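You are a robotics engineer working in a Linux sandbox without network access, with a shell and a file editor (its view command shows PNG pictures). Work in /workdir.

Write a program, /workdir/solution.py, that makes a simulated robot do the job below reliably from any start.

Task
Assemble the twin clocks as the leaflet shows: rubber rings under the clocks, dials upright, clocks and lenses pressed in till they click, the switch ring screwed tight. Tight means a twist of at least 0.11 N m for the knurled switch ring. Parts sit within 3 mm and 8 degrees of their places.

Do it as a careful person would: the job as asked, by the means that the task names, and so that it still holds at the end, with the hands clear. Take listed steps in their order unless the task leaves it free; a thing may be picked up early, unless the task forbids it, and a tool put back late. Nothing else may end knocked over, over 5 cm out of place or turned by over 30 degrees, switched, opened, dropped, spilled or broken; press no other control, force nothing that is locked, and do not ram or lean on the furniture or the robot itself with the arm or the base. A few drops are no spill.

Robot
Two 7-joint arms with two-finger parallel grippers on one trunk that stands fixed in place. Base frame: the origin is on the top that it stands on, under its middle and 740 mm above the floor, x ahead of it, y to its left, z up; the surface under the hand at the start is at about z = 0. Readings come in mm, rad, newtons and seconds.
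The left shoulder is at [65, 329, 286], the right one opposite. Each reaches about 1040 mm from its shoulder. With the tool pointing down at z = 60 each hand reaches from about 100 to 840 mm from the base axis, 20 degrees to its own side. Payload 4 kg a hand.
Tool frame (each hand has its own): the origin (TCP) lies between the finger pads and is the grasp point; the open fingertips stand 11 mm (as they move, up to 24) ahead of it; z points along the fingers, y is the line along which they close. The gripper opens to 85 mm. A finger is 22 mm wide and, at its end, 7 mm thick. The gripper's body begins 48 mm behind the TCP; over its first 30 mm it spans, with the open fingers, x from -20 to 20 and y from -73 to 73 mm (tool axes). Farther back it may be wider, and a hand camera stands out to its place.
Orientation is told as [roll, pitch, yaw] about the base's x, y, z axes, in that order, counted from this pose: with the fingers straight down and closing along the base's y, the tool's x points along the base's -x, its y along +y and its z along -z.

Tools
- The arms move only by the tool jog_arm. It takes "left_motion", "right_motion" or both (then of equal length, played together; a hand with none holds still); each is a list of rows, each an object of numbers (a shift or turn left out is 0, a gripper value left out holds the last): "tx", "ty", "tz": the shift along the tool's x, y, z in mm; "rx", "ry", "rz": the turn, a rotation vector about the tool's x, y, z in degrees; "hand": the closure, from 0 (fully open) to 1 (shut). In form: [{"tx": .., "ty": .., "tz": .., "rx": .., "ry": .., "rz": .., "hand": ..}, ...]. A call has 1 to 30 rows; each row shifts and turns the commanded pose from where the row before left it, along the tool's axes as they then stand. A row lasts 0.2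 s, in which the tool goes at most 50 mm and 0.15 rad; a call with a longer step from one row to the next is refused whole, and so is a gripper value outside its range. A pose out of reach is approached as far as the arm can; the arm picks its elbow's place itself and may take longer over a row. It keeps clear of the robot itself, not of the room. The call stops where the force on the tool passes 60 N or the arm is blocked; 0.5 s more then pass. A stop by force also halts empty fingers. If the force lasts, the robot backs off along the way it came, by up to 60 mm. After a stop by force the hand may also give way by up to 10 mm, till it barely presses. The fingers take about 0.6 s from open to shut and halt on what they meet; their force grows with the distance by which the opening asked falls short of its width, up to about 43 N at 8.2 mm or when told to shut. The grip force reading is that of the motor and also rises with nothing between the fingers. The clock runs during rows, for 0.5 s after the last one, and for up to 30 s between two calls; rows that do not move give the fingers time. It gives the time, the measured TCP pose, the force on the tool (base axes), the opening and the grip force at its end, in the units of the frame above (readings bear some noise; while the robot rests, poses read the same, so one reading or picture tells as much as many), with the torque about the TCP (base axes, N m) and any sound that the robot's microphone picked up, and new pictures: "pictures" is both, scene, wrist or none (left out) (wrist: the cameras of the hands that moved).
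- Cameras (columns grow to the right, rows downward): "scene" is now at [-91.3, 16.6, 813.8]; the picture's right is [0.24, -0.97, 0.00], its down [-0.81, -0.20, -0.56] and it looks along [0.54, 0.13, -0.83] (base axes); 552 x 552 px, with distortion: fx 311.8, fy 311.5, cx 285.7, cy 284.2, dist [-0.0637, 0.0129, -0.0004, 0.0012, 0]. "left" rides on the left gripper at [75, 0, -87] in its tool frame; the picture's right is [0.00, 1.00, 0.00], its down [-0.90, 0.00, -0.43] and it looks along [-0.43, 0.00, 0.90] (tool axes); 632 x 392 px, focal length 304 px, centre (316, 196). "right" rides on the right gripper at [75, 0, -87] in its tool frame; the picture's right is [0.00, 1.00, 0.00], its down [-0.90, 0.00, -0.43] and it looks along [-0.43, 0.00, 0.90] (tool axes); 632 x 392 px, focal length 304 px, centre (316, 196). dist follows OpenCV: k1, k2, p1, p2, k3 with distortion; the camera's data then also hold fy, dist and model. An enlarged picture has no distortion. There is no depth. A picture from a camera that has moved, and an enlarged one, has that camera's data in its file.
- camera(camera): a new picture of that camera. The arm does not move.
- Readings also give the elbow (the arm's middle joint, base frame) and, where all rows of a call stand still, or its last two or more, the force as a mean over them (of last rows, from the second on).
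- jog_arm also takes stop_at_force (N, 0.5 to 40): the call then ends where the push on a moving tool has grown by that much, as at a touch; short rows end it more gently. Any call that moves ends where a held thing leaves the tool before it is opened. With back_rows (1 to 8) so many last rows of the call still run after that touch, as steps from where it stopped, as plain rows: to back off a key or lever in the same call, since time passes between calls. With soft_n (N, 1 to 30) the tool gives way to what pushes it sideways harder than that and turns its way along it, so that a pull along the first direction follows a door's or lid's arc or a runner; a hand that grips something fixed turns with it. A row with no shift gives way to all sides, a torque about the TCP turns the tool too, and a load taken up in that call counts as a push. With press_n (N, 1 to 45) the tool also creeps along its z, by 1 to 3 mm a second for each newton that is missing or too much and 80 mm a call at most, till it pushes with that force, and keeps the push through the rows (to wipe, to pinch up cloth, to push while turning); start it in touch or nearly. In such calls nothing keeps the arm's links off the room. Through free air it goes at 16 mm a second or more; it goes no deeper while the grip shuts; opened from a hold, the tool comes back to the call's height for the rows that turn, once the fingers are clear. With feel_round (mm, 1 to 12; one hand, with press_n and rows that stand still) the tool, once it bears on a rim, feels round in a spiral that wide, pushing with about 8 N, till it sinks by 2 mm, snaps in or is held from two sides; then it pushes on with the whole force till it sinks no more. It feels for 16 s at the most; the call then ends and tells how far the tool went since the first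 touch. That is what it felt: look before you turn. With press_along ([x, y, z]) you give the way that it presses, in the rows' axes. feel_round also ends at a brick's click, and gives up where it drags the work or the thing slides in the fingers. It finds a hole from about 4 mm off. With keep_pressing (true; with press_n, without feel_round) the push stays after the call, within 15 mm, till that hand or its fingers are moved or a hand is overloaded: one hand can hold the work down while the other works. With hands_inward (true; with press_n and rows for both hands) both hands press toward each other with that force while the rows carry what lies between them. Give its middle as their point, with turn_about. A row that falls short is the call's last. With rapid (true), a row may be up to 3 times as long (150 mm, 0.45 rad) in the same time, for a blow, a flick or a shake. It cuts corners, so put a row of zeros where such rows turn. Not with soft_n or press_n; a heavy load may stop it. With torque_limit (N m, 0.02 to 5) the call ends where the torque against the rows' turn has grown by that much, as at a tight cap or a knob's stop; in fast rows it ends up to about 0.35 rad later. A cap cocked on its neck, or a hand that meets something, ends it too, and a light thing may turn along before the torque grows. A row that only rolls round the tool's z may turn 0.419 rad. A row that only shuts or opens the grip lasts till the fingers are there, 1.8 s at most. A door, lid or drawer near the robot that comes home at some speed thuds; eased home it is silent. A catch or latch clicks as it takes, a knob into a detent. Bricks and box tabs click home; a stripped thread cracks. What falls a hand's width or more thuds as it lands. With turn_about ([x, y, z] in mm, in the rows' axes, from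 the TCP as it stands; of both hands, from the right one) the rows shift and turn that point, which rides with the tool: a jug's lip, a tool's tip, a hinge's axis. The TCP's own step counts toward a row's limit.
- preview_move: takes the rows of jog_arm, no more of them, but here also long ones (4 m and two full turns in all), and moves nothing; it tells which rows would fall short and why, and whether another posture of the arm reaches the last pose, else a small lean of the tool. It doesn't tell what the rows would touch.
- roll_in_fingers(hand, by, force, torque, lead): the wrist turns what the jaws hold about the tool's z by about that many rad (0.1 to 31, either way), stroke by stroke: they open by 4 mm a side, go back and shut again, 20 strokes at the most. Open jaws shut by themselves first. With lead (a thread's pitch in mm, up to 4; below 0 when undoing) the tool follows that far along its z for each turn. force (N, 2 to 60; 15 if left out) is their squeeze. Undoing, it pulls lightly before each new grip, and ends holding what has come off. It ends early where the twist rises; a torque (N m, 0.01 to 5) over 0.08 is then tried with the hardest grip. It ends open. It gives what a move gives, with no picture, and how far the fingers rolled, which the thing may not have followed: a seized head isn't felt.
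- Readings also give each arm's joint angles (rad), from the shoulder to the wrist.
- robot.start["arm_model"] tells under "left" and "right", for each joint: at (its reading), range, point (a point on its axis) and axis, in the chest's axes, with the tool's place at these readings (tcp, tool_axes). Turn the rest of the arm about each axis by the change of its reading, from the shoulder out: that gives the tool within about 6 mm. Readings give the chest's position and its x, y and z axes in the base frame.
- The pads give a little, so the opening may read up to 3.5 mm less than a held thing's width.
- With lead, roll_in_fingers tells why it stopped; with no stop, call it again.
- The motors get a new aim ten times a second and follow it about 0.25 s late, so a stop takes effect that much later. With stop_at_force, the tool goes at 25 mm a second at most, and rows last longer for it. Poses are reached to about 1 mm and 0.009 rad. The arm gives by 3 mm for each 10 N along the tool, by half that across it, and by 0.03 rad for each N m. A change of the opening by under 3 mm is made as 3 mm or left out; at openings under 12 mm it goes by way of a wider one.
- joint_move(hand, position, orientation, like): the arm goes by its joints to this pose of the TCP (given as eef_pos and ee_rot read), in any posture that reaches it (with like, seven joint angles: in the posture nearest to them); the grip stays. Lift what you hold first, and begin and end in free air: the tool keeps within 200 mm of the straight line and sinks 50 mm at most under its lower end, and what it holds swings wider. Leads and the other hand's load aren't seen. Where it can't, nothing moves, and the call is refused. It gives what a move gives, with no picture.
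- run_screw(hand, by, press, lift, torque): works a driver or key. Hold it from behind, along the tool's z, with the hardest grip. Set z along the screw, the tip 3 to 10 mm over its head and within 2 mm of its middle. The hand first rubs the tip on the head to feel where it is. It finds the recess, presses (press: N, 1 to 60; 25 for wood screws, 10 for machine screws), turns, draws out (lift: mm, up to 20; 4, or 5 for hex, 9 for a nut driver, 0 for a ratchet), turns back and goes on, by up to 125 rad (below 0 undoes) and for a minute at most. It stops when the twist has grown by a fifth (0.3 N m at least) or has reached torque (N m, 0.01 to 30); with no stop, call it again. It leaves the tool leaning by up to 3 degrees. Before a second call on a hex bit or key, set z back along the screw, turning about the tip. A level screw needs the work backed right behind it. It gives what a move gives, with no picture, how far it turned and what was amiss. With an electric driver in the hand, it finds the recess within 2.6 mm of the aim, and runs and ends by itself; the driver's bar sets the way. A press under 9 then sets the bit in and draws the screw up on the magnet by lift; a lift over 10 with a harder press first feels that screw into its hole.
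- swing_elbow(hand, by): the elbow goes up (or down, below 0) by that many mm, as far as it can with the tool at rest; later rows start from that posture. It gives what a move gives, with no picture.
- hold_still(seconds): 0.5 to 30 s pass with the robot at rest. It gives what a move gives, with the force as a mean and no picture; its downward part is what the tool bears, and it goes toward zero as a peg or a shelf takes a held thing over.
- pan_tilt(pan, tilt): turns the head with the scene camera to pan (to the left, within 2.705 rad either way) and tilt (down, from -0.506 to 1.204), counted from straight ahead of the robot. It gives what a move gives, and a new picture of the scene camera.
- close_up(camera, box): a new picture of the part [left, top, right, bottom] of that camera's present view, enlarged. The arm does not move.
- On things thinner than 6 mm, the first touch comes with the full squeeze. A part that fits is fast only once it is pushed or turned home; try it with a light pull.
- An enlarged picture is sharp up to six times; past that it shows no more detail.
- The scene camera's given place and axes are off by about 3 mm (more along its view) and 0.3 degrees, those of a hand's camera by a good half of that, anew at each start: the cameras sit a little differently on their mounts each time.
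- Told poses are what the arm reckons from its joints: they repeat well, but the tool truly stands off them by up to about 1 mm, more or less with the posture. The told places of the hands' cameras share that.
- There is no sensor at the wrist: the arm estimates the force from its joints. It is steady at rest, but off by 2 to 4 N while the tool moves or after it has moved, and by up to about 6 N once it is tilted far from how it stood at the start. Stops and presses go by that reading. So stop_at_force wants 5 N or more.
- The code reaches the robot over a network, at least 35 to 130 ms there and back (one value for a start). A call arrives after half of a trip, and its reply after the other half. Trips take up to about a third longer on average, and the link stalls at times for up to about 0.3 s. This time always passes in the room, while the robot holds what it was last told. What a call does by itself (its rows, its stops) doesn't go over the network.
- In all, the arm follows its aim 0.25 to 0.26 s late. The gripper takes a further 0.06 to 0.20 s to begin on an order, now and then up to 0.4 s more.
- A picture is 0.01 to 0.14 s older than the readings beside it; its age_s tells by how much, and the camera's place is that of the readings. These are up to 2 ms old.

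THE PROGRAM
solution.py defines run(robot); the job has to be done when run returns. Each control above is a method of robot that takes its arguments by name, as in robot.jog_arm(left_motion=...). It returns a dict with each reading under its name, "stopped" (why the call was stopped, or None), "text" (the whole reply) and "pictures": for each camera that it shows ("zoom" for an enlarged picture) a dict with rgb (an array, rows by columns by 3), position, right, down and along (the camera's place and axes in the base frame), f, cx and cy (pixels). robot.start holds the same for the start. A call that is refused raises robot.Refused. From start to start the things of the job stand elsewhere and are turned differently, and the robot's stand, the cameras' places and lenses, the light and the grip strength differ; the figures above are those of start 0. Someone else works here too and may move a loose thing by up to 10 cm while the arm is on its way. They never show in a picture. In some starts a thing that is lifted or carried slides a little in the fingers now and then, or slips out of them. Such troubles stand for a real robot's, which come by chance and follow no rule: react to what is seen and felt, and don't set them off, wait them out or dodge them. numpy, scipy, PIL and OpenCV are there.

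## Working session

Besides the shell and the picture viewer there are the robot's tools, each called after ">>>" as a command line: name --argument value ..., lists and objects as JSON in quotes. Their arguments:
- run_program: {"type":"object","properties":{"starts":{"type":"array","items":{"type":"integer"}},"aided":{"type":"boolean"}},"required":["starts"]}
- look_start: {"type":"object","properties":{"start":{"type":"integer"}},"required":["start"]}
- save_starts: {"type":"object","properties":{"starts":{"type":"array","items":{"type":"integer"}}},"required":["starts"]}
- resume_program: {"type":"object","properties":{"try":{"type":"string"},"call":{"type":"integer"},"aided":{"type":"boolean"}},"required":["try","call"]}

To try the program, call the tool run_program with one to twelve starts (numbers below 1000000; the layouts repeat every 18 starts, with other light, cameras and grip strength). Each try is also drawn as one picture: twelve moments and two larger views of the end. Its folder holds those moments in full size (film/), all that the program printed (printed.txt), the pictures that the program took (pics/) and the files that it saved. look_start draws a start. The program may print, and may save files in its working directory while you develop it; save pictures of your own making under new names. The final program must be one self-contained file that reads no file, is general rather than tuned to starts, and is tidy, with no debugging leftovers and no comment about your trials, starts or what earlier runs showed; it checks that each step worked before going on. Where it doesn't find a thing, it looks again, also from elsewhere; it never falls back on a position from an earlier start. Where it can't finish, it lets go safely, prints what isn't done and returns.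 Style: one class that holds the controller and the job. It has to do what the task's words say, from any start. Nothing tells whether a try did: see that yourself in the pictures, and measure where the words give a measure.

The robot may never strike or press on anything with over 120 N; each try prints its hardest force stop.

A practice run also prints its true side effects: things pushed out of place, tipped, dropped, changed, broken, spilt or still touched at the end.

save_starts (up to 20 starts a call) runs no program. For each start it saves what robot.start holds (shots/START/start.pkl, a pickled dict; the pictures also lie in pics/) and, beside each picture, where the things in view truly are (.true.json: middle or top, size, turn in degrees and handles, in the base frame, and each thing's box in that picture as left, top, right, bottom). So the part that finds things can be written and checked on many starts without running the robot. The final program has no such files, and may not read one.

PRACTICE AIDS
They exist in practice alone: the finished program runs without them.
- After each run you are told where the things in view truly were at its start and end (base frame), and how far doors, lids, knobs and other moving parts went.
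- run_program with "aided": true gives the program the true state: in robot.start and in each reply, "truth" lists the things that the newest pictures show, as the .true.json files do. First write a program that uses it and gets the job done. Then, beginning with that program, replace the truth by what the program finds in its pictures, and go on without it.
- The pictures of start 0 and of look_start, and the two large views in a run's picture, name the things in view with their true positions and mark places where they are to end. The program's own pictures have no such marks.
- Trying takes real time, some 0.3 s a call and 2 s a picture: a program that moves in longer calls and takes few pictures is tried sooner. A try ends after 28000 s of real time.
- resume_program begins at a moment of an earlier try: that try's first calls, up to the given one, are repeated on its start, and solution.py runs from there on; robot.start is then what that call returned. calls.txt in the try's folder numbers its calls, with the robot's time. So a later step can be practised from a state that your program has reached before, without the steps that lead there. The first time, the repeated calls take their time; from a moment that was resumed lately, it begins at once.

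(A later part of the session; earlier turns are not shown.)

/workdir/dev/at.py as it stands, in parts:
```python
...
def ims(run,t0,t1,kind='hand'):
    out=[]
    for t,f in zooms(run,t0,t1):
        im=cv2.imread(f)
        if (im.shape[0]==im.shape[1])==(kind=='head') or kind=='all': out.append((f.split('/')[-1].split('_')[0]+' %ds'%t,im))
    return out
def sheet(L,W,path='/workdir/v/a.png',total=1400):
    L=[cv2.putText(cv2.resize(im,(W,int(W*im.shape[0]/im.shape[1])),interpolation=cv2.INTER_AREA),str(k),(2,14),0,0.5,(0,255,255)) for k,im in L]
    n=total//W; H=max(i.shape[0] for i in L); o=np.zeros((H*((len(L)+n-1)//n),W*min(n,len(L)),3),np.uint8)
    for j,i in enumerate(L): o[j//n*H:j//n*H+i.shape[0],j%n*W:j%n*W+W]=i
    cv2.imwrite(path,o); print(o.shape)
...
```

View /workdir/runs/041_start1009/film.png

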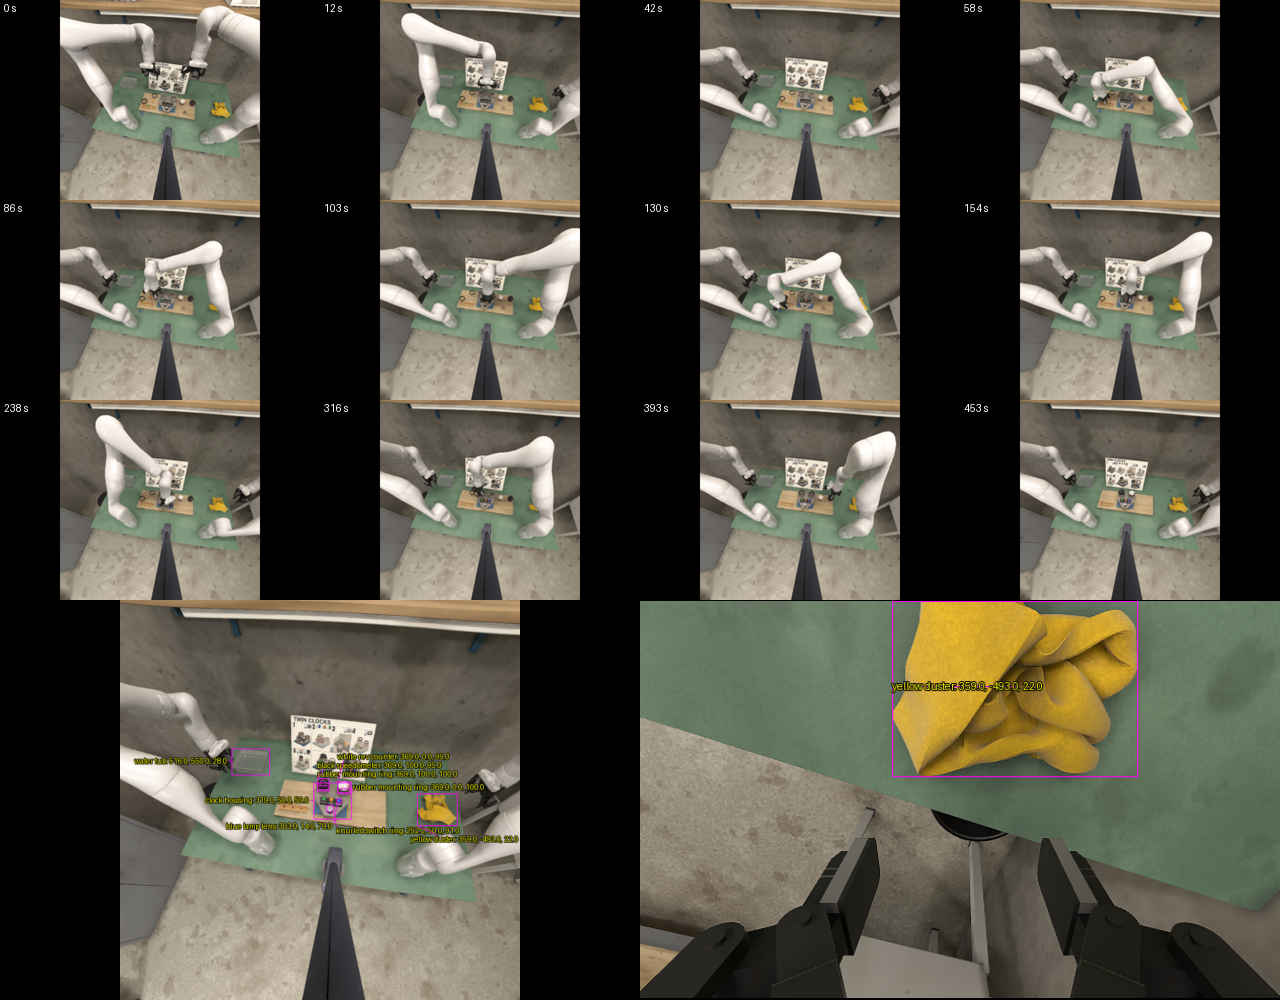

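View /workdir/runs/041_start1019/film.png

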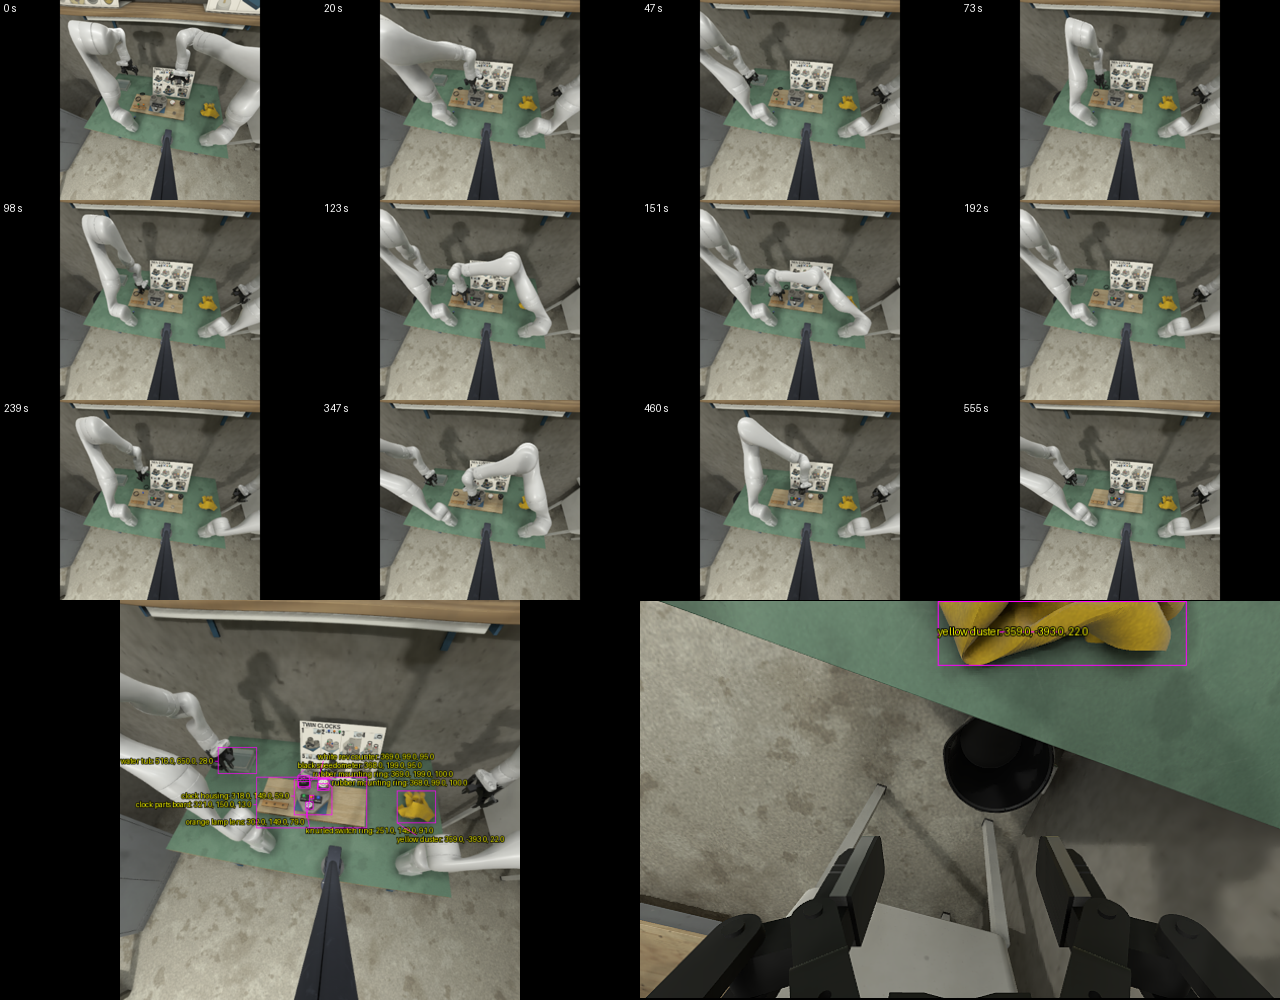

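```bash
cd /workdir; cat dev/at.py; ls runs/041_start1008 runs/041_start1008/film; head -20 runs/041_start1008/calls.txt | cut -c1-250; for d in runs/041_*; do echo $d $(grep -c hold_still $d/calls.txt) $(grep -c "left the tool" $d/calls.txt) $(grep -c thud $d/calls.txt); done
```

```text
"""python at.py RUN T0 T1 WIDTH [all]: contact sheet of pictures taken between two robot times"""
import sys,glob,cv2,numpy as np
def zooms(run,t0,t1):
    T=[float(l.split()[1]) for l in open(f'/workdir/runs/{run}/calls.txt') if l.strip().endswith('close_up')]
    F=sorted(glob.glob(f'/workdir/runs/{run}/pics/*_zoom.png'),key=lambda f:int(f.split('/')[-1].split('_')[0]))
    return [(t,f) for t,f in zip(T,F) if t0<=t<=t1]
def ims(run,t0,t1,kind='hand'):
    out=[]
    for t,f in zooms(run,t0,t1):
        im=cv2.imread(f)
        if (im.shape[0]==im.shape[1])==(kind=='head') or kind=='all': out.append((f.split('/')[-1].split('_')[0]+' %ds'%t,im))
    return out
def sheet(L,W,path='/workdir/v/a.png',total=1400):
    L=[cv2.putText(cv2.resize(im,(W,int(W*im.shape[0]/im.shape[1])),interpolation=cv2.INTER_AREA),str(k),(2,14),0,0.5,(0,255,255)) for k,im in L]
    n=total//W; H=max(i.shape[0] for i in L); o=np.zeros((H*((len(L)+n-1)//n),W*min(n,len(L)),3),np.uint8)
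    for j,i in enumerate(L): o[j//n*H:j//n*H+i.shape[0],j%n*W:j%n*W+W]=i
    cv2.imwrite(path,o); print(o.shape)
if __name__=='__main__':
    sheet(ims(sys.argv[1],float(sys.argv[2]),float(sys.argv[3]),*sys.argv[5:6]),int(sys.argv[4]))
runs/041_start1008:
calls.txt
film
film.png
pics
printed.txt
solution.py

runs/041_start1008/film:
00_0s.png
01_20s.png
02_62s.png
03_88s.png
04_118s.png
05_179s.png
06_229s.png
07_332s.png
08_412s.png
09_574s.png
10_792s.png
11_867s.png
1 0.1 s preview_move
2 2.5 s jog_arm
3 2.7 s preview_move
4 6.8 s jog_arm
5 8.1 s pan_tilt
6 8.5 s close_up
7 8.6 s close_up
8 10.6 s preview_move
9 13.4 s jog_arm
10 13.5 s close_up
11 13.6 s preview_move
12 13.8 s preview_move
13 20.4 s jog_arm
14 22.0 s jog_arm
15 22.1 s close_up
16 22.2 s preview_move
17 25.3 s jog_arm
18 25.4 s close_up
19 26.0 s preview_move
20 30.1 s jog_arm
runs/041_start1008 3 0 0
runs/041_start1009 0 0 0
runs/041_start1010 0 0 0
runs/041_start1011 1 0 0
runs/041_start1012 1 0 0
runs/041_start1013 0 0 0
runs/041_start1014 0 0 0
runs/041_start1015 0 0 0
runs/041_start1016 0 0 0
runs/041_start1017 0 0 0
runs/041_start1018 0 0 0
runs/041_start1019 0 0 0
```

```bash
cd /workdir/dev && python - <<'E'
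import at
L=[]
for r in ('041_start1009','041_start1019'):
    x=at.ims(r,0,1e9,'all')[-4:]
    L+=[(r[-4:]+' '+k,im) for k,im in x]
at.sheet(L,350)
E
cd /workdir; for s in 1008 1011 1012; do echo $s; grep hold_still runs/041_start$s/calls.txt; done; sed -n '/def install/,$p' solution.py
```

```text
(434, 1400, 3)
1008
51 73.5 s hold_still
375 613.7 s hold_still
467 719.4 s hold_still
1011
219 358.0 s hold_still
1012
338 491.1 s hold_still
```

View /workdir/v/a.png

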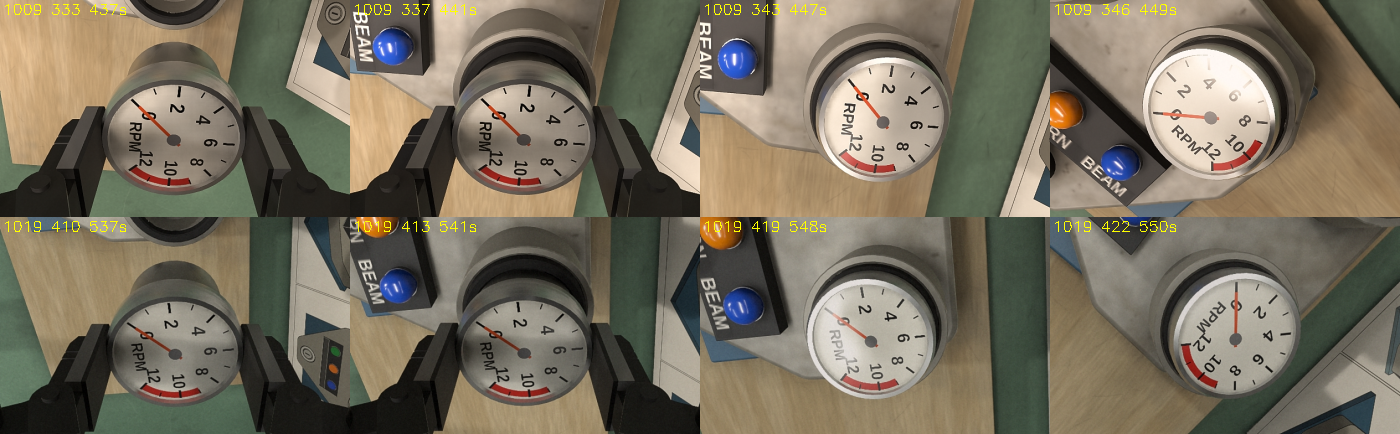

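```bash
cd /workdir/dev && python - <<'E'
import at
L=[]
for r,t in (('041_start1009',(380,425)),('041_start1019',(470,525))):
    x=at.ims(r,*t,'all')[-12:]
    L+=[(r[-4:]+' '+k,im) for k,im in x]
at.sheet(L,233)
E
cd /workdir; grep -n "    def " solution.py | sed -n '95,200p'
```

```text
(932, 1398, 3)
1171:    def settled(self, part):
1180:    def examine(self, seat, point):
1207:    def wide_views(self, hand):
1218:    def candidates(self, name, views, on_housing=False, strictness=1.0):
1228:    def changes(self, name, near):
1245:    def leads(self, seat):
1268:    def find(self, seat):
1283:    def grips(name, for_fitting):
1305:    def tool_poses(grip, centre, axis):
1315:    def ways_to_rest(self, grip, bearings):
1320:        def ways(bearing, tilt, fall, cost):
1332:    def wrist_strain(hand, rotation):
1337:    def crowding(self, views, points):
1346:    def overhang(self, views, points, spot, radius):
1358:    def clear_grasps(self, part, for_fitting, heights):
1379:    def times_failed(self, position, rotation):
1383:    def grasps(self, part, seat, for_fitting, heights):
1407:    def hover(self, position, rotation, points, away):
1415:    def varied(options, count):
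1426:    def approach(self, options):
1443:    def confinement(self, point, size, floor):
1451:    def raking_tracks(self, part, body):
1467:    def raking_starts(self, body, way, rotation):
1478:    def raking_strokes(self, part):
1497:    def rake(self, part, stroke):
1511:    def confirm(self, part, hand):
1526:    def pick(self, part, grasp):
1560:    def check_grip(self):
1565:    def held_pose(self, name, view, centre, axis, rotation):
1569:        def best(trials, slack):
1584:    def look_in_hand(self):
1601:    def let_go(self, spare):
1610:    def withdraw(self, hand):
1618:    def free_spots(self, name, tolerance):
1638:    def regrasp_cost(self, spot, bearing, width):
1649:    def resting_options(self):
1672:    def set_down(self):
1693:    def seat_centre(self, seat, foot=None):
1698:    def beneath(seat):
1701:    def needle_aim(self):
1704:    def fitting_rotation(self, near):
1713:    def tool_over(self, seat, foot, rotation):
1716:    def foot_height(self):
1720:    def awkwardness(self, hand, seat, rotation):
1725:    def carry_to(self, seat):
1740:    def sight_seat(self, seat):
1756:    def press(self, hand, force, **options):
1761:    def enter(self, seat):
1782:    def lower_onto(self, seat, hand, height, start):
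1790:    def push_home(self, seat, hand):
1800:    def tighten(self, hand):
1816:    def square_dial(self):
1824:    def fasten(self, seat):
1840:    def dial_error(self, needle):
1843:    def inspect(self, seat, hands):
1860:    def finish_in_place(self, seat, part):
1878:    def ways_to_fetch(self, seat, part):
1890:    def fetch(self, seat, part):
1904:    def advance(self, seat):
1928:    def recover(self):
1944:    def attempt(self, step, *arguments):
1954:    def let_down(self):
1962:    def next_seat(self, rounds):
1970:    def assemble(self):
```

View /workdir/v/a.png

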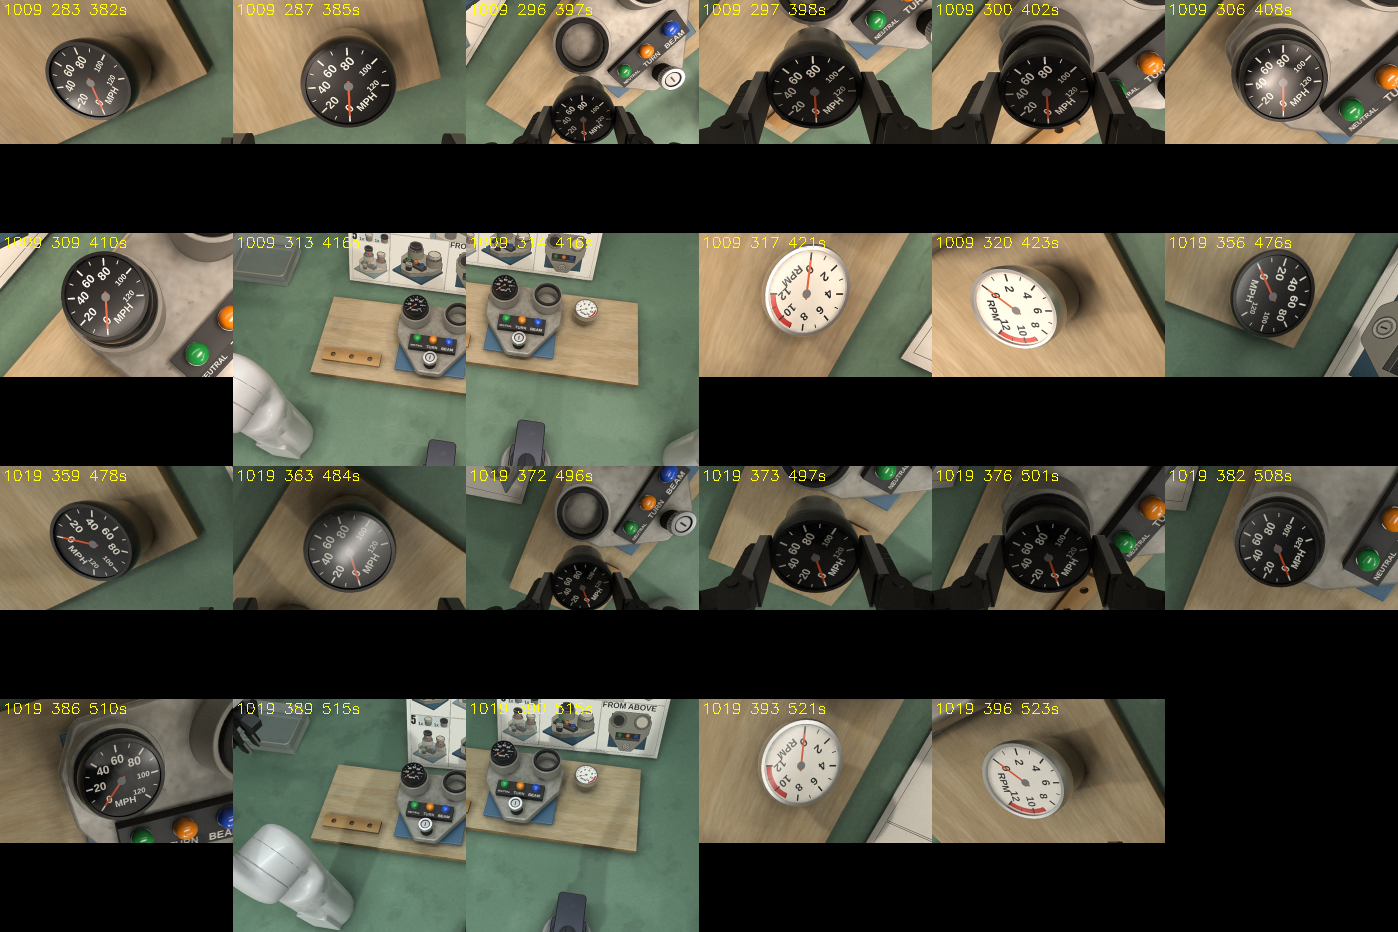

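```bash
cd /workdir/dev && python - <<'E'
import at
L=[]
for r,t in (('041_start1008',(55,100)),('041_start1008',(590,640)),('041_start1008',(700,745))):
    x=at.ims(r,*t,'all')[:12]
    L+=[(r[-4:]+' '+k,im) for k,im in x]
at.sheet(L,233)
L=[]
for r,t in (('041_start1011',(338,380)),('041_start1012',(470,515))):
    x=at.ims(r,*t,'all')[:12]
    L+=[(r[-4:]+' '+k,im) for k,im in x]
at.sheet(L,233,'/workdir/v/b.png')
E
cd /workdir; sed -n '1505,1995p' solution.py
```

```text
(1165, 1398, 3)
(932, 1398, 3)
        elif arrived:
            self.feel_towards(hand, self.pose(hand)[0] + stroke.stretch + 3 * way, rotation, 4)
            self.move(hand, self.pose(hand)[0] - 6 * way)
        self.last_seen[part.name] = part.centre + stroke.stretch * arrived
        self.withdraw(hand)

    def confirm(self, part, hand):
        """The part's pose as the hand that is about to grasp it sees it."""
        shape = SHAPES[part.name]
        view = self.close_up(hand, part.centre, shape.size + 10)
        if abs(part.axis[2]) > 0.99999:
            again = self.refine(part.name, [view], part.centre, part.axis, (2, 2, 0.01, 1e-4, 1e-4))
        else:
            again = self.refine(part.name, part.views + [view], part.centre, part.axis, (2, 2, 2, 0.1, 0.1))
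            again = self.settled(again)
        pixels = self.project(view, 0.9 * shape.corners @ swing(UP, again.axis).T + again.centre)
        bare = sample((1 - self.shade(view, "taken")) * view.seen, pixels).mean()
        if (again.scores[-1].sum() < 0.45 and bare > 0.25) or np.linalg.norm(again.centre - part.centre) > 4:
            raise Setback(f"the {part.name} is no longer where it was")
        return again

    def pick(self, part, grasp):
        """From just before a part, grasps it; tells whether it came up with a light pull."""
        hand, grip, rotation = grasp.hand, grasp.grip, grasp.rotation
        seen = self.confirm(part, hand)
        position = seen.centre - rotation @ grip.centre
        start = position - rotation[:, 2] * ((position - self.pose(hand)[0]) @ rotation[:, 2])
        self.glide(hand, [(start, rotation)])
        short = self.feel_towards(hand, position, rotation)
        if 2.5 < short < 12:
            self.open_to(hand, grip.width + 4)
            short = self.feel_towards(hand, position, rotation, 3)
        grip.for_fitting &= short <= 2.5
        if short > 6:
            self.move(hand, start)
            raise Setback(f"the fingers met something on their way to the {part.name}")
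        self.jog(hand, [{"hand": 1.0}])
        if abs(self.width(hand) - grip.width) > 3.2:
            self.open_to(hand, grasp.opening)
            self.move(hand, start)
            raise Setback(f"the fingers did not close on the {part.name}")
        here, turned = self.pose(hand)
        grip.hand, grip.centre, grip.axis = hand, (seen.centre - here) @ turned, seen.axis @ turned
        grip.centre[1] = grasp.offset
        grip.needle = None if part.needle is None else part.needle @ turned
        self.grip = grip
        if self.feel_towards(hand, here + 12 * UP, rotation, 6) > 6:
            self.move(hand, here)
            self.let_go(10)
            return False
        self.failed_tries.clear()
        self.glide(hand, self.line(self.pose(hand), (start + 12 * UP, rotation), 20))
        self.check_grip()
        return True

    def check_grip(self):
        grip = self.grip
        if abs(self.width(grip.hand) - grip.width) > 3.2:
            raise Setback(f"the {grip.name} has left the fingers")

    def held_pose(self, name, view, centre, axis, rotation):
        """The fit of a held part: about where it was grasped, else slid down, else slid and turned in the pads."""
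        frame, down = rotation @ swing(UP, axis @ rotation), swing(UP, axis @ rotation)[2] ** 2

        def best(trials, slack):
            fits = [self.refine(name, [view], *trial, (*slack, 0.01, 0.03), frame) for trial in trials]
            return max(fits, key=lambda fit: fit.score)

        fit = best([(centre + slide * rotation[:, 2], axis) for slide in (0, -1.5)], (1.5, 0.5, 2))
        lower = best([(centre + slide * rotation[:, 2], axis) for slide in (3, 6, 9)], 0.3 + 2.7 * down)
        if (lower.centre - centre) @ rotation[:, 2] > 2.5 and lower.score > fit.score - 0.06:
            fit = lower
        if KIND[name] == "lens":
            return fit
        places = centre + lattice(np.arange(-5, 5.1, 0.5), [0], np.arange(-3, 8.1, 0.5)) @ rotation.T
        axes = [turn(rotation[:, 1], angle * DEG) @ axis for angle in range(-40, 41, 8)]
        askew = best(self.best_places(name, [view], centre, places, axes, SHAPES[name].size / 40)[:3], (1.5, 0.5, 2))
        return askew if askew.score > fit.score + 0.15 else fit

    def look_in_hand(self):
        """Corrects the held part's pose in the tool's frame by a picture, and notes if it has slid too far."""
        grip = self.grip
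        self.check_grip()
        position, rotation = self.pose(grip.hand)
        centre = position + rotation @ grip.centre
        view = self.close_up(grip.hand, centre, SHAPES[grip.name].size + 12)
        fit = self.held_pose(grip.name, view, centre, rotation @ grip.axis, rotation)
        if fit.scores[0, 0] < 0.25 or not grip.for_fitting and KIND[grip.name] == "lens":
            grip.for_fitting = False
            return
        grip.centre, grip.axis = (fit.centre - position) @ rotation, fit.axis @ rotation
        grip.for_fitting &= angle_between(grip.axis, -UP) < 10 * DEG and abs(grip.centre[0]) < 8
        if grip.needle is not None:
            needle, clarity, _ = self.read_dial([view], fit)
            grip.needle = needle @ rotation if clarity > 0.2 else grip.needle

    def let_go(self, spare):
        """Opens the fingers and draws them back along the tool."""
        hand, grip = self.grip.hand, self.grip
        position, rotation = self.pose(hand)
        self.last_seen[grip.name] = position + rotation @ grip.centre
        self.open_to(hand, grip.width + spare)
        self.grip = None
        self.withdraw(hand)

    def withdraw(self, hand):
        """Draws a hand back along its fingers; the robot may stop once as a thing leaves them."""
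        position, rotation = self.pose(hand)
        points = self.tool_points(self.width(hand), self.holding(hand))
        clear = self.hover(position, rotation, points, -rotation[:, 2])
        if self.move(hand, clear, rotation, 20):
            self.glide(hand, self.line(self.pose(hand), (clear, rotation), 20))

    def free_spots(self, name, tolerance):
        """Bare, level places on the board where a hand can take a part up again, the roomiest first."""
        spots = []
        for spot in self.placed(self.board, lattice(np.arange(-75, 76, 15), np.arange(-245, 246, 15), [BOARD_TOP])):
            room = 0
            for radius in np.arange(0, SHAPES[name].size + 46, 6):
                ring = spot + circle(0, 0, 0, radius, 24)
                off_level = self.height_at(ring) - BOARD_TOP
                if off_level.max() > 0 or self.crowding(self.overview, ring + 4 * UP) > tolerance:
                    break
                if off_level.min() < 0 and radius < SHAPES[name].size + 10:
                    break
                room = radius - SHAPES[name].size
            room = min([room] + [np.linalg.norm((clock - spot)[:2]) - 45 - SHAPES[name].size for clock in self.bulky])
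            ease = max(min(self.ease(hand, spot + 20 * UP), self.ease(hand, np.r_[self.housing[:2], 90]))
                       for hand in HANDS)
            if room > 8 and ease > 0.3:
                spots.append((room / 20 + ease, spot))
        return sorted(spots, key=lambda entry: -entry[0])

    def regrasp_cost(self, spot, bearing, width):
        """How awkward it is to take a part that lies at a spot from the side of its top, so as to stand it up."""
        position, rotation = spot + 25 * UP, turn(UP, bearing) @ turn([0, 1, 0], 45 * DEG) @ TOOL_DOWN
        body = self.hand_points(width + 17)
        ease = max(self.ease(hand, position, rotation) for hand in HANDS)
        ease = min(ease, self.headroom([(position, rotation)]) / 70 - 1,
                   self.clearance([(position, rotation)], body, self.heights) / 10)
        if ease <= 0:
            return np.inf
        return 1.5 * (1 - ease) + self.overhang(self.overview, body @ rotation.T + position, spot, 0)

    def resting_options(self):
        """Tool poses that set the held part on a free spot, the best first."""
        grip, hand = self.grip, self.grip.hand
        points = self.tool_points(grip.width + 12)
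        here, turned = self.pose(hand)
        bearings = np.arange(0, 360, 30) * DEG
        ways = sorted(self.ways_to_rest(grip, bearings), key=lambda way: way.cost)[:48]
        options = []
        for merit, spot in (self.free_spots(grip.name, 0.05) or self.free_spots(grip.name, 0.6))[:60]:
            onward = {bearing: 0 if bearing is None else self.regrasp_cost(spot, bearing, grip.width)
                      for bearing in {way.bearing for way in ways}}
            for way in ways:
                position, rotation = spot + way.position, way.rotation
                ease = self.ease(hand, position, rotation)
                if (ease > 0 and self.clearance([(position, rotation)], points, self.heights) > 1.2
                        and self.headroom([(position - 70 * rotation[:, 2], rotation)]) > 0):
                    cost = (way.cost + min(onward[way.bearing], 9) - merit - 1.5 * ease
                            + np.linalg.norm(position - here) / 400 + 0.15 * (3 - np.trace(turned.T @ rotation))
                            + self.wrist_strain(hand, rotation)
                            + self.overhang(self.overview, points @ rotation.T + position, spot, 0))
                    options.append(Record(hand=hand, position=position, rotation=rotation, cost=cost))
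        return sorted(options, key=lambda option: option.cost)

    def set_down(self):
        """Stands the held part on a free spot, or else lays it there so that it can be stood up next."""
        grip, hand = self.grip, self.grip.hand
        options = list(self.varied(self.resting_options(), 24))
        for insist, batch in ((False, options), (True, options[:3])):
            for option in batch:
                position, rotation = option.position, option.rotation
                above = self.hover(position, rotation, self.tool_points(grip.width, grip), UP)
                then = [(position, rotation), (position - 70 * rotation[:, 2], rotation)]
                if self.travel(hand, above, rotation, then, insist):
                    self.check_grip()
                    self.glide(hand, self.line((above, rotation), (position + 18 * UP, rotation), 20))
                    self.feel_towards(hand, position - 0.5 * UP, rotation, 3)
                    self.let_go(12)
                    if grip.name == "switch ring":
                        self.ring_top = 0.3 * rotation @ grip.axis
                    return
        raise Setback(f"there is no place in reach to set the {grip.name} down")

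    # --------------------------------------------------------------- fitting

    def seat_centre(self, seat, foot=None):
        height = (seat.foot if foot is None else foot) + SHAPES[seat.part].height / 2
        return self.placed(self.housing, [*seat.at, height])

    @staticmethod
    def beneath(seat):
        return [other for other in SEATS[:SEATS.index(seat)] if other.at == seat.at]

    def needle_aim(self):
        return heading(self.housing[2] + NEEDLE_AT_REST)

    def fitting_rotation(self, near):
        """The tool's orientation, close to a given one, that holds the part upright and a dial the right way up."""
        grip = self.grip
        rotation = swing(near @ grip.axis, UP) @ near
        if grip.needle is not None:
            needle = rotation @ grip.needle
            rotation = turn(UP, np.arctan2(*self.needle_aim()[1::-1]) - np.arctan2(*needle[1::-1])) @ rotation
        return rotation

    def tool_over(self, seat, foot, rotation):
        return self.seat_centre(seat, foot) - rotation @ self.grip.centre

    def foot_height(self):
        position, rotation = self.pose(self.grip.hand)
        return (position + rotation @ self.grip.centre)[2] - SHAPES[self.grip.name].height / 2

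    def awkwardness(self, hand, seat, rotation):
        """A cost for fitting with the tool so turned: the wrist near its ends, or the part over the recesses."""
        waiting = self.seat_centre(seat) - SIGHTING_OFFSET * rotation[:, 0] - self.placed(self.housing, [*RECESS, 0])
        return 2 * self.wrist_strain(hand, rotation) + ramp(np.linalg.norm(waiting[:2]), 90, 30)

    def carry_to(self, seat):
        """Carries the held part to where the hand's camera looks down on its seat; tells whether that is in reach."""
        hand = self.grip.hand
        level = max(top[0, 2] for top in self.fixtures()) + HEADWAY + 12
        turns = (0, 30, -30, 60, -60, 90, -90, 135, -135, 180) if self.grip.needle is None else (0,)
        options = [(self.fitting_rotation(turn(UP, angle * DEG) @ self.pose(hand)[1]), angle) for angle in turns]
        options.sort(key=lambda option: self.awkwardness(hand, seat, option[0]) + abs(option[1]) / 400)
        for insist, batch in ((False, options), (True, options[:1])):
            for rotation, _ in batch:
                above, home = (self.tool_over(seat, foot, rotation) for foot in (level, seat.foot))
                then = [(above, rotation), (home, rotation)]
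                if self.travel(hand, above - SIGHTING_OFFSET * rotation[:, 0], rotation, then, insist):
                    return True
        return False

    def sight_seat(self, seat):
        """Measures the housing past the held part."""
        hand = self.grip.hand
        position, rotation = self.pose(hand)
        view = self.close_up(hand, self.seat_centre(seat, seat.mouth), 70)
        view = self.masked(view, [self.load_points(self.grip) @ rotation.T + position])
        place, quality = self.track_housing([view], 15, np.arange(-9, 10, 1.5) * DEG, (4, 3, 2.5, 2, 1.5, 1, 1), 0.4)
        for other in self.beneath(seat):
            centre = self.placed(place, [*other.at, self.seat_centre(other)[2]])
            if self.likeness(other.part, [view], centre, UP)[0, 1] < -0.1:
                self.fitted.remove(other)
                raise Setback(f"the {other.label} is gone")
        if quality < 0.4:
            raise Setback("the housing is not where it was")
        self.housing = place

    def press(self, hand, force, **options):
        """Presses straight down."""
        down = (self.pose(hand)[1].T @ -UP).tolist()
        self.jog(hand, [{}] * 10, press_n=force, press_along=down, **options)

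    def enter(self, seat):
        """Lowers the held part into the mouth of its seat, feeling for it if it does not slip in.

        If a clock will not go in, the ring beneath it has to be looked at again."""
        hand, kind = self.grip.hand, KIND[seat.part]
        rotation = self.fitting_rotation(self.pose(hand)[1])
        level = self.foot_height()
        above, near = ((self.tool_over(seat, foot, rotation), rotation) for foot in (level, seat.mouth + 8))
        self.glide(hand, self.line(self.pose(hand), above, 20) + self.line(above, near, 15))
        inside = max(seat.foot + 3, seat.mouth - 20) if kind == "clock" else seat.mouth - 5
        self.check_grip()
        self.begun.add(seat.label)
        self.clicked = False
        self.feel_towards(hand, self.tool_over(seat, inside, rotation), rotation, 3)
        if self.foot_height() > inside + 2.2:
            self.press(hand, 10, feel_round=4)
        if self.foot_height() > (CUP_LEDGE if kind == "clock" else seat.mouth) - 2:
            self.grip.for_fitting = False
            self.fitted = [other for other in self.fitted if other not in self.beneath(seat)]
            raise Setback(f"the {seat.label} does not go in")

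    def lower_onto(self, seat, hand, height, start):
        """Brings the empty, upright tool down over a seat."""
        rotation = swing(self.pose(hand)[1][:, 2], -UP) @ self.pose(hand)[1]
        position = np.r_[self.seat_centre(seat)[:2], height]
        if not self.travel(hand, position + start * UP, rotation, [(position, rotation)]):
            raise Setback(f"the {seat.label} is out of reach")
        self.feel_towards(hand, position, rotation)

    def push_home(self, seat, hand):
        """Presses on the top of a lens or on the bezel of a clock with the fingertips; tells whether it clicked."""
        width = 44 if KIND[seat.part] == "clock" else 0
        self.clicked = False
        self.open_to(hand, width)
        self.lower_onto(seat, hand, seat.foot + SHAPES[seat.part].height + tip_reach(width) + 2, 30)
        self.press(hand, 34)
        self.withdraw(hand)
        return self.clicked

    def tighten(self, hand):
        """Screws the switch ring down; tells whether the twist rose to the torque.

        A ring that only spins is that much likelier to lie upside down."""
        for _ in range(3):
            self.state = self.robot.roll_in_fingers(hand=hand, by=10, force=30, lead=THREAD_PITCH,
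                                                    torque=TIGHTENING_TORQUE)
            if self.state["stopped"]:
                break
        tight = "rose to the torque" in self.state["text"]
        if not tight:
            self.ring_top = self.ring_top - UP
        self.open_to(hand, 44)
        self.withdraw(hand)
        return tight

    def square_dial(self):
        """Takes a last look at a clock in its cup, as it may have turned in the fingers, and sets its dial upright."""
        self.look_in_hand()
        position, rotation = self.pose(self.grip.hand)
        error = self.dial_error(rotation @ self.grip.needle)
        if abs(error) > 1.5 * DEG:
            self.move(self.grip.hand, position, turn(UP, -error) @ rotation)

    def fasten(self, seat):
        hand, kind = self.grip.hand, KIND[seat.part]
        self.enter(seat)
        if kind == "clock":
            self.square_dial()
        if not self.clicked:
            self.press(hand, HOLDS[kind].force)
        if kind == "switch ring":
            self.grip = None
            fast = self.tighten(hand)
        else:
            self.let_go(10)
            fast = self.clicked or kind == "rubber ring" or self.push_home(seat, hand)
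        if fast:
            self.fastened.add(seat.label)

    def dial_error(self, needle):
        return wrap(np.arctan2(*needle[1::-1]) - self.housing[2] - NEEDLE_AT_REST)

    def inspect(self, seat, hands):
        """Looks at a seat from two sides; tells whether its part is on it as it should be."""
        centre, kind = self.seat_centre(seat), KIND[seat.part]
        views = self.two_views(centre, SHAPES[seat.part].size + 14, hands)
        if not views:
            raise Setback(f"the {seat.label} can not be looked at")
        part = self.refine(seat.part, views, centre, UP, (2, 2, 2, 0.06, 0.06))
        miss, tilt = part.centre - centre, angle_between(part.axis, UP)
        if kind == "clock":
            needle, clarity, _ = self.read_dial(views, part)
            if clarity > 0.1 and abs(self.dial_error(needle)) > 7 * DEG:
                return False
        if kind == "rubber ring" and part.scores[:, 0].mean() < 0.7:
            return False
        depth, lean = (2.5, 4 * DEG) if SHAPES[seat.part].bore else (4.5, 8 * DEG)
        return self.plausible(part) and np.linalg.norm(miss[:2]) < 3.5 and abs(miss[2]) < depth and tilt < lean

    def finish_in_place(self, seat, part):
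        """Fastens a part that is on its seat already; tells whether that was what it needed."""
        hand, kind = part.views[0].camera, KIND[seat.part]
        miss = part.centre - self.seat_centre(seat)
        if np.linalg.norm(miss[:2]) > 3.5 or miss[2] > 5 or not self.upright(part):
            return False
        if kind == "rubber ring":
            return self.inspect(seat, [hand])
        if kind == "clock" and abs(self.dial_error(part.needle)) > 6.5 * DEG:
            return False
        if seat.label in self.fastened:
            return True
        if kind == "switch ring":
            self.open_to(hand, 44)
            self.lower_onto(seat, hand, part.centre[2] - 3 + tip_reach(31), 30)
            return self.tighten(hand)
        return self.push_home(seat, hand)

    def ways_to_fetch(self, seat, part):
        """Lists of options to get at a part, the most promising first; failures bring others to the front."""
        failures = sum(np.linalg.norm(position - part.centre) < 60 for position, _ in self.failed_tries)
        if failures % 3 == 2:
            yield self.raking_strokes(part)
        yield self.grasps(part, seat, True, self.heights)
        yield self.grasps(part, seat, False, self.heights)
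        if failures % 3 == 0:
            yield self.raking_strokes(part)
        yield self.grasps(part, seat, False, cv2.erode(self.heights, np.ones((3, 3), np.uint8)) - 4)
        yield self.raking_strokes(part)

    def fetch(self, seat, part):
        """Takes a part up, or else gets it to where it can be taken up next time."""
        self.begun.discard(seat.label)
        self.fastened.discard(seat.label)
        self.last_seen[part.name], self.earlier_overview = part.centre, self.overview
        option = next(filter(None, map(self.approach, self.ways_to_fetch(seat, part))), None)
        if not option:
            self.dead_ends = [part.centre]
            raise Setback(f"the {part.name} lies where no hand can get at it")
        if not option.grip:
            self.rake(part, option)
        elif not self.pick(part, option) and seat.part != "switch ring":
            self.fastened.add(seat.label)

    def advance(self, seat):
        """One round towards filling a seat; tells whether it is filled."""
        self.survey()
        if not self.grip:
            part = self.find(seat)
            if self.finish_in_place(seat, part):
                return True
            self.fetch(seat, part)
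        if not self.grip:
            return False
        hand = self.grip.hand
        if self.grip.for_fitting and self.grip.name == seat.part and self.carry_to(seat):
            self.sight_seat(seat)
            self.look_in_hand()
            if self.grip.for_fitting:
                self.fasten(seat)
                if seat.label not in self.fastened or not self.inspect(seat, [hand, *HANDS]):
                    raise Setback(f"the {seat.label} is not home")
                return True
        else:
            self.look_in_hand()
        self.set_down()
        return False

    def recover(self):
        """After a setback: notes a part that is lost, and lifts both hands clear."""
        grip = self.grip
        if grip:
            self.state = self.robot.hold_still(seconds=1.5)
            if abs(self.width(grip.hand) - grip.width) > 3.2:
                position, rotation = self.pose(grip.hand)
                below = position + rotation @ grip.centre
                self.last_seen[grip.name] = np.r_[below[:2], self.height_at(below) + SHAPES[grip.name].height / 2]
                self.open_to(grip.hand, grip.width + 15)
                self.grip = None
        for hand in HANDS:
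            points = self.tool_points(self.width(hand), self.holding(hand))
            if self.clearance([self.pose(hand)], points, self.airspace) < 3 * HEADWAY:
                self.withdraw(hand)

    def attempt(self, step, *arguments):
        """Runs a step and gives its result; after a setback it gets the hands clear and gives None."""
        try:
            return step(*arguments)
        except (Setback, self.robot.Refused, ValueError, cv2.error) as setback:
            if step != self.recover:
                self.hindrance = str(setback)
                self.attempt(self.recover)
        return None

    def let_down(self):
        """Lowers what is still held till it touches, beside the work, and lets go of it."""
        hand = self.grip.hand
        self.park(hand)
        position, rotation = self.pose(hand)
        self.feel_towards(hand, np.r_[position[:2], 20], rotation)
        self.let_go(12)

    def next_seat(self, rounds):
        """The first seat in the leaflet's order that is open and still worth a try."""
        for seat in SEATS:
            ready = all(other in self.fitted for other in self.beneath(seat))
            if seat not in self.fitted and ready and rounds.count(seat) < ROUNDS_PER_SEAT:
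                return seat
        return None

    def assemble(self):
        """Fills the seats one by one, then puts down what is still held and takes both hands clear."""
        rounds = []
        if any(self.attempt(self.learn_bench, pan) for pan in (0.15, 0.15, 0.4, -0.1)):
            while (seat := self.next_seat(rounds)) and self.state["clock"] < TIME_ALLOWED:
                rounds.append(seat)
                if self.attempt(self.advance, seat):
                    self.fitted.append(seat)
                    self.last_seen.pop(seat.part, None)
        for step in (self.set_down, self.let_down):
            if self.grip:
                self.attempt(step)
        for hand in HANDS:
            self.attempt(self.park, hand)
        missing = [seat.label for seat in SEATS if seat not in self.fitted]
        if missing:
            print(f"Not done: {', '.join(missing)}. Last hindrance: {self.hindrance}.")
        else:
            print("The twin clocks are assembled.")


def run(robot):
    ClockAssembler(robot).assemble()
```

View /workdir/v/a.png

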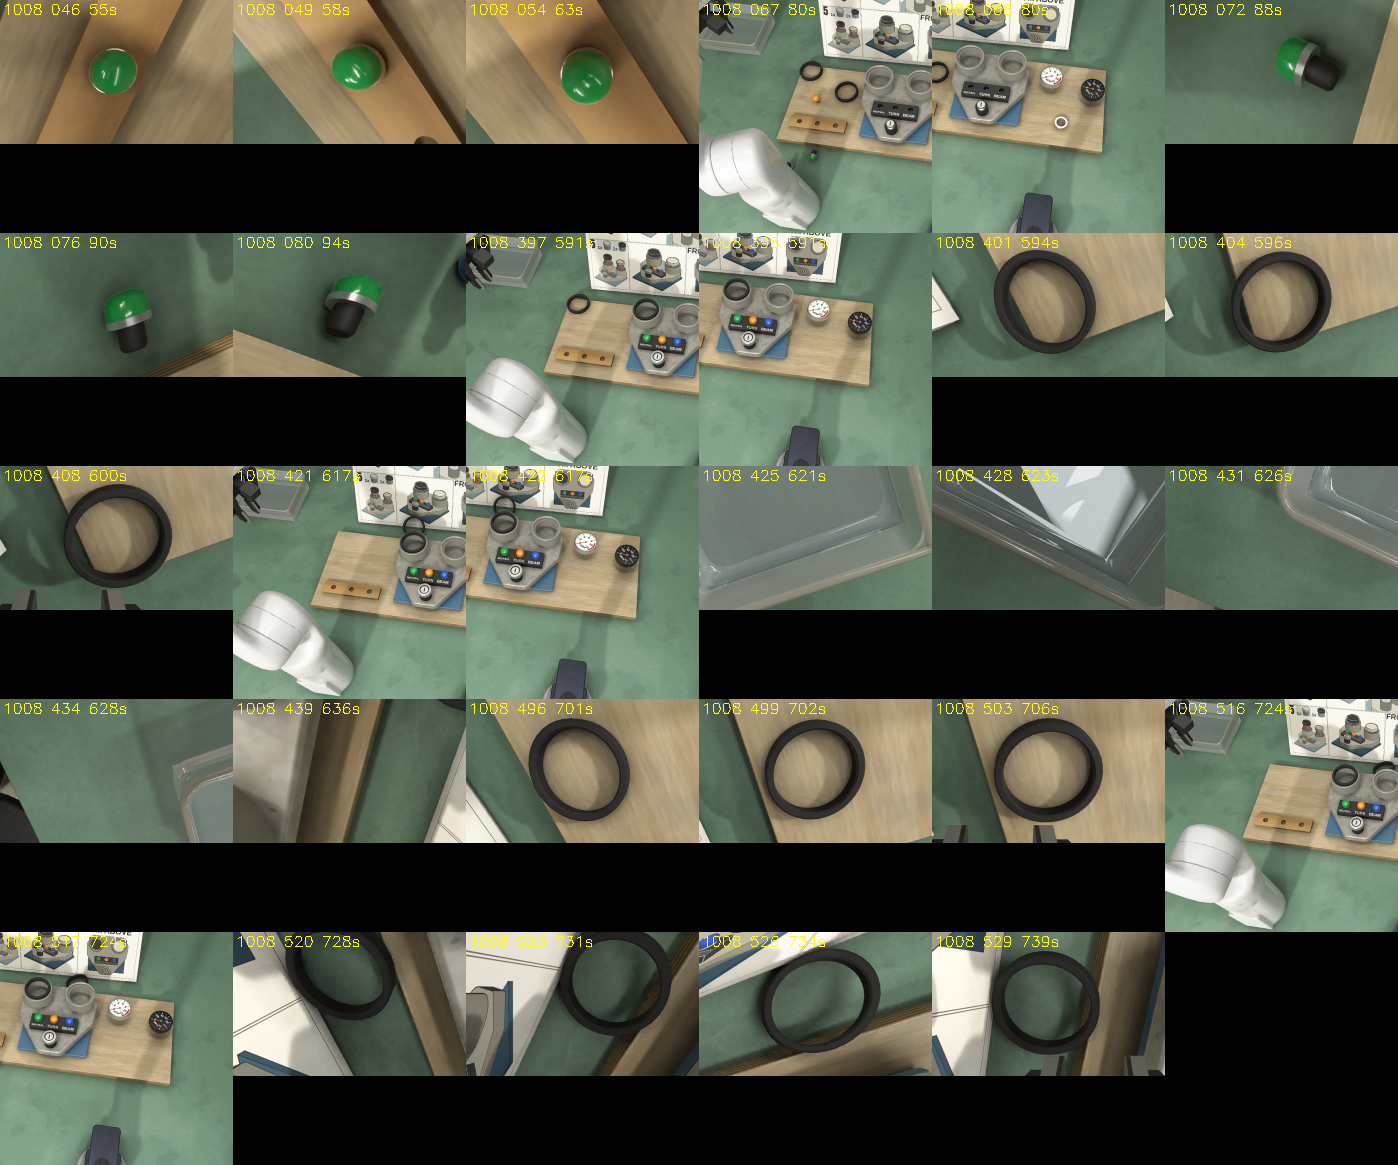

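View /workdir/v/b.png

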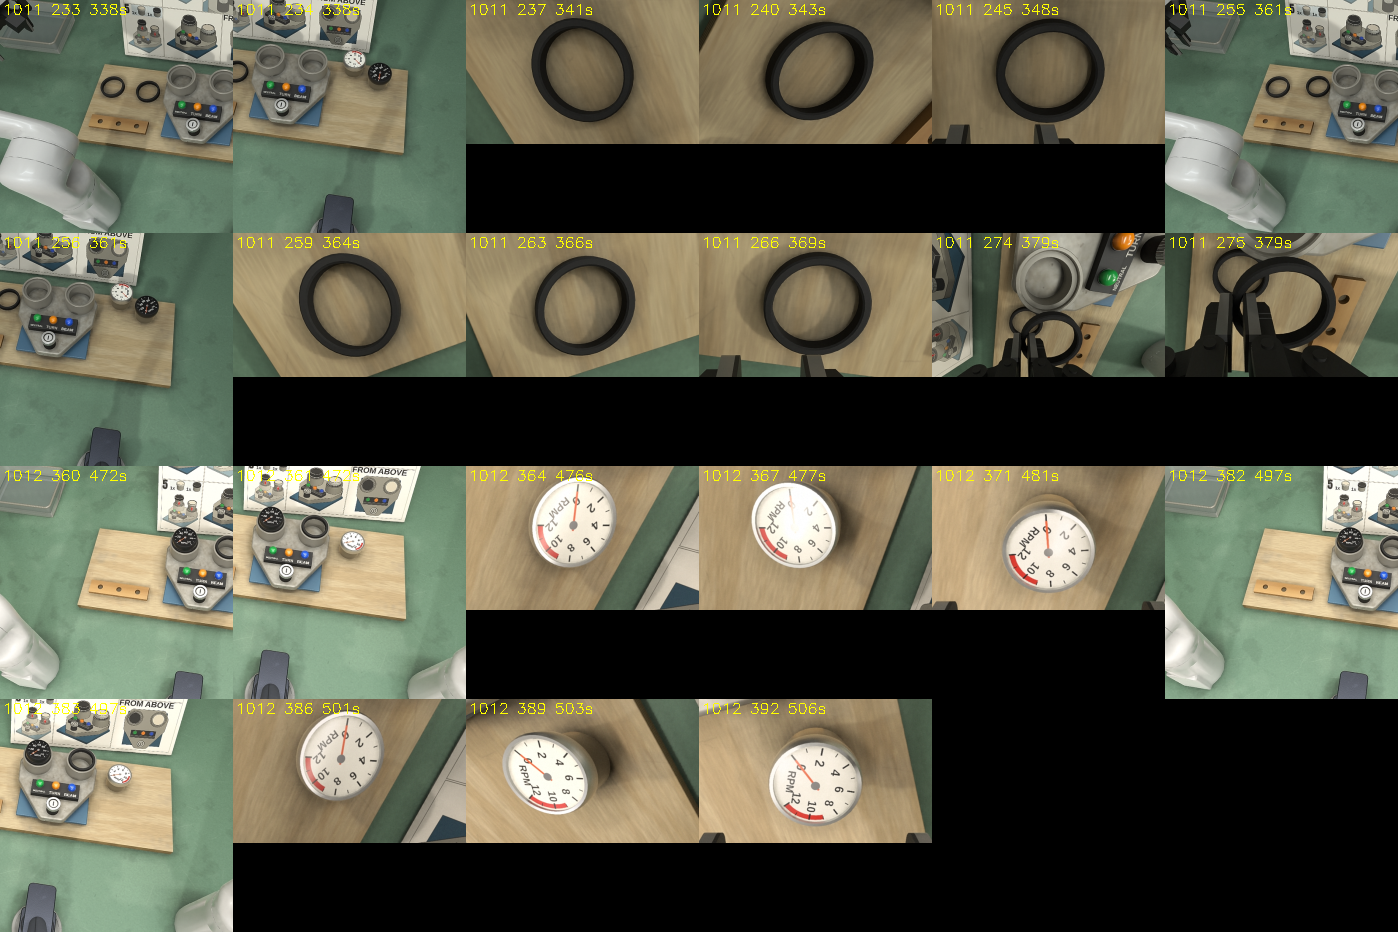

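```bash
cd /workdir; cmp solution.py final_v41.py
```

```text
(no output)
```

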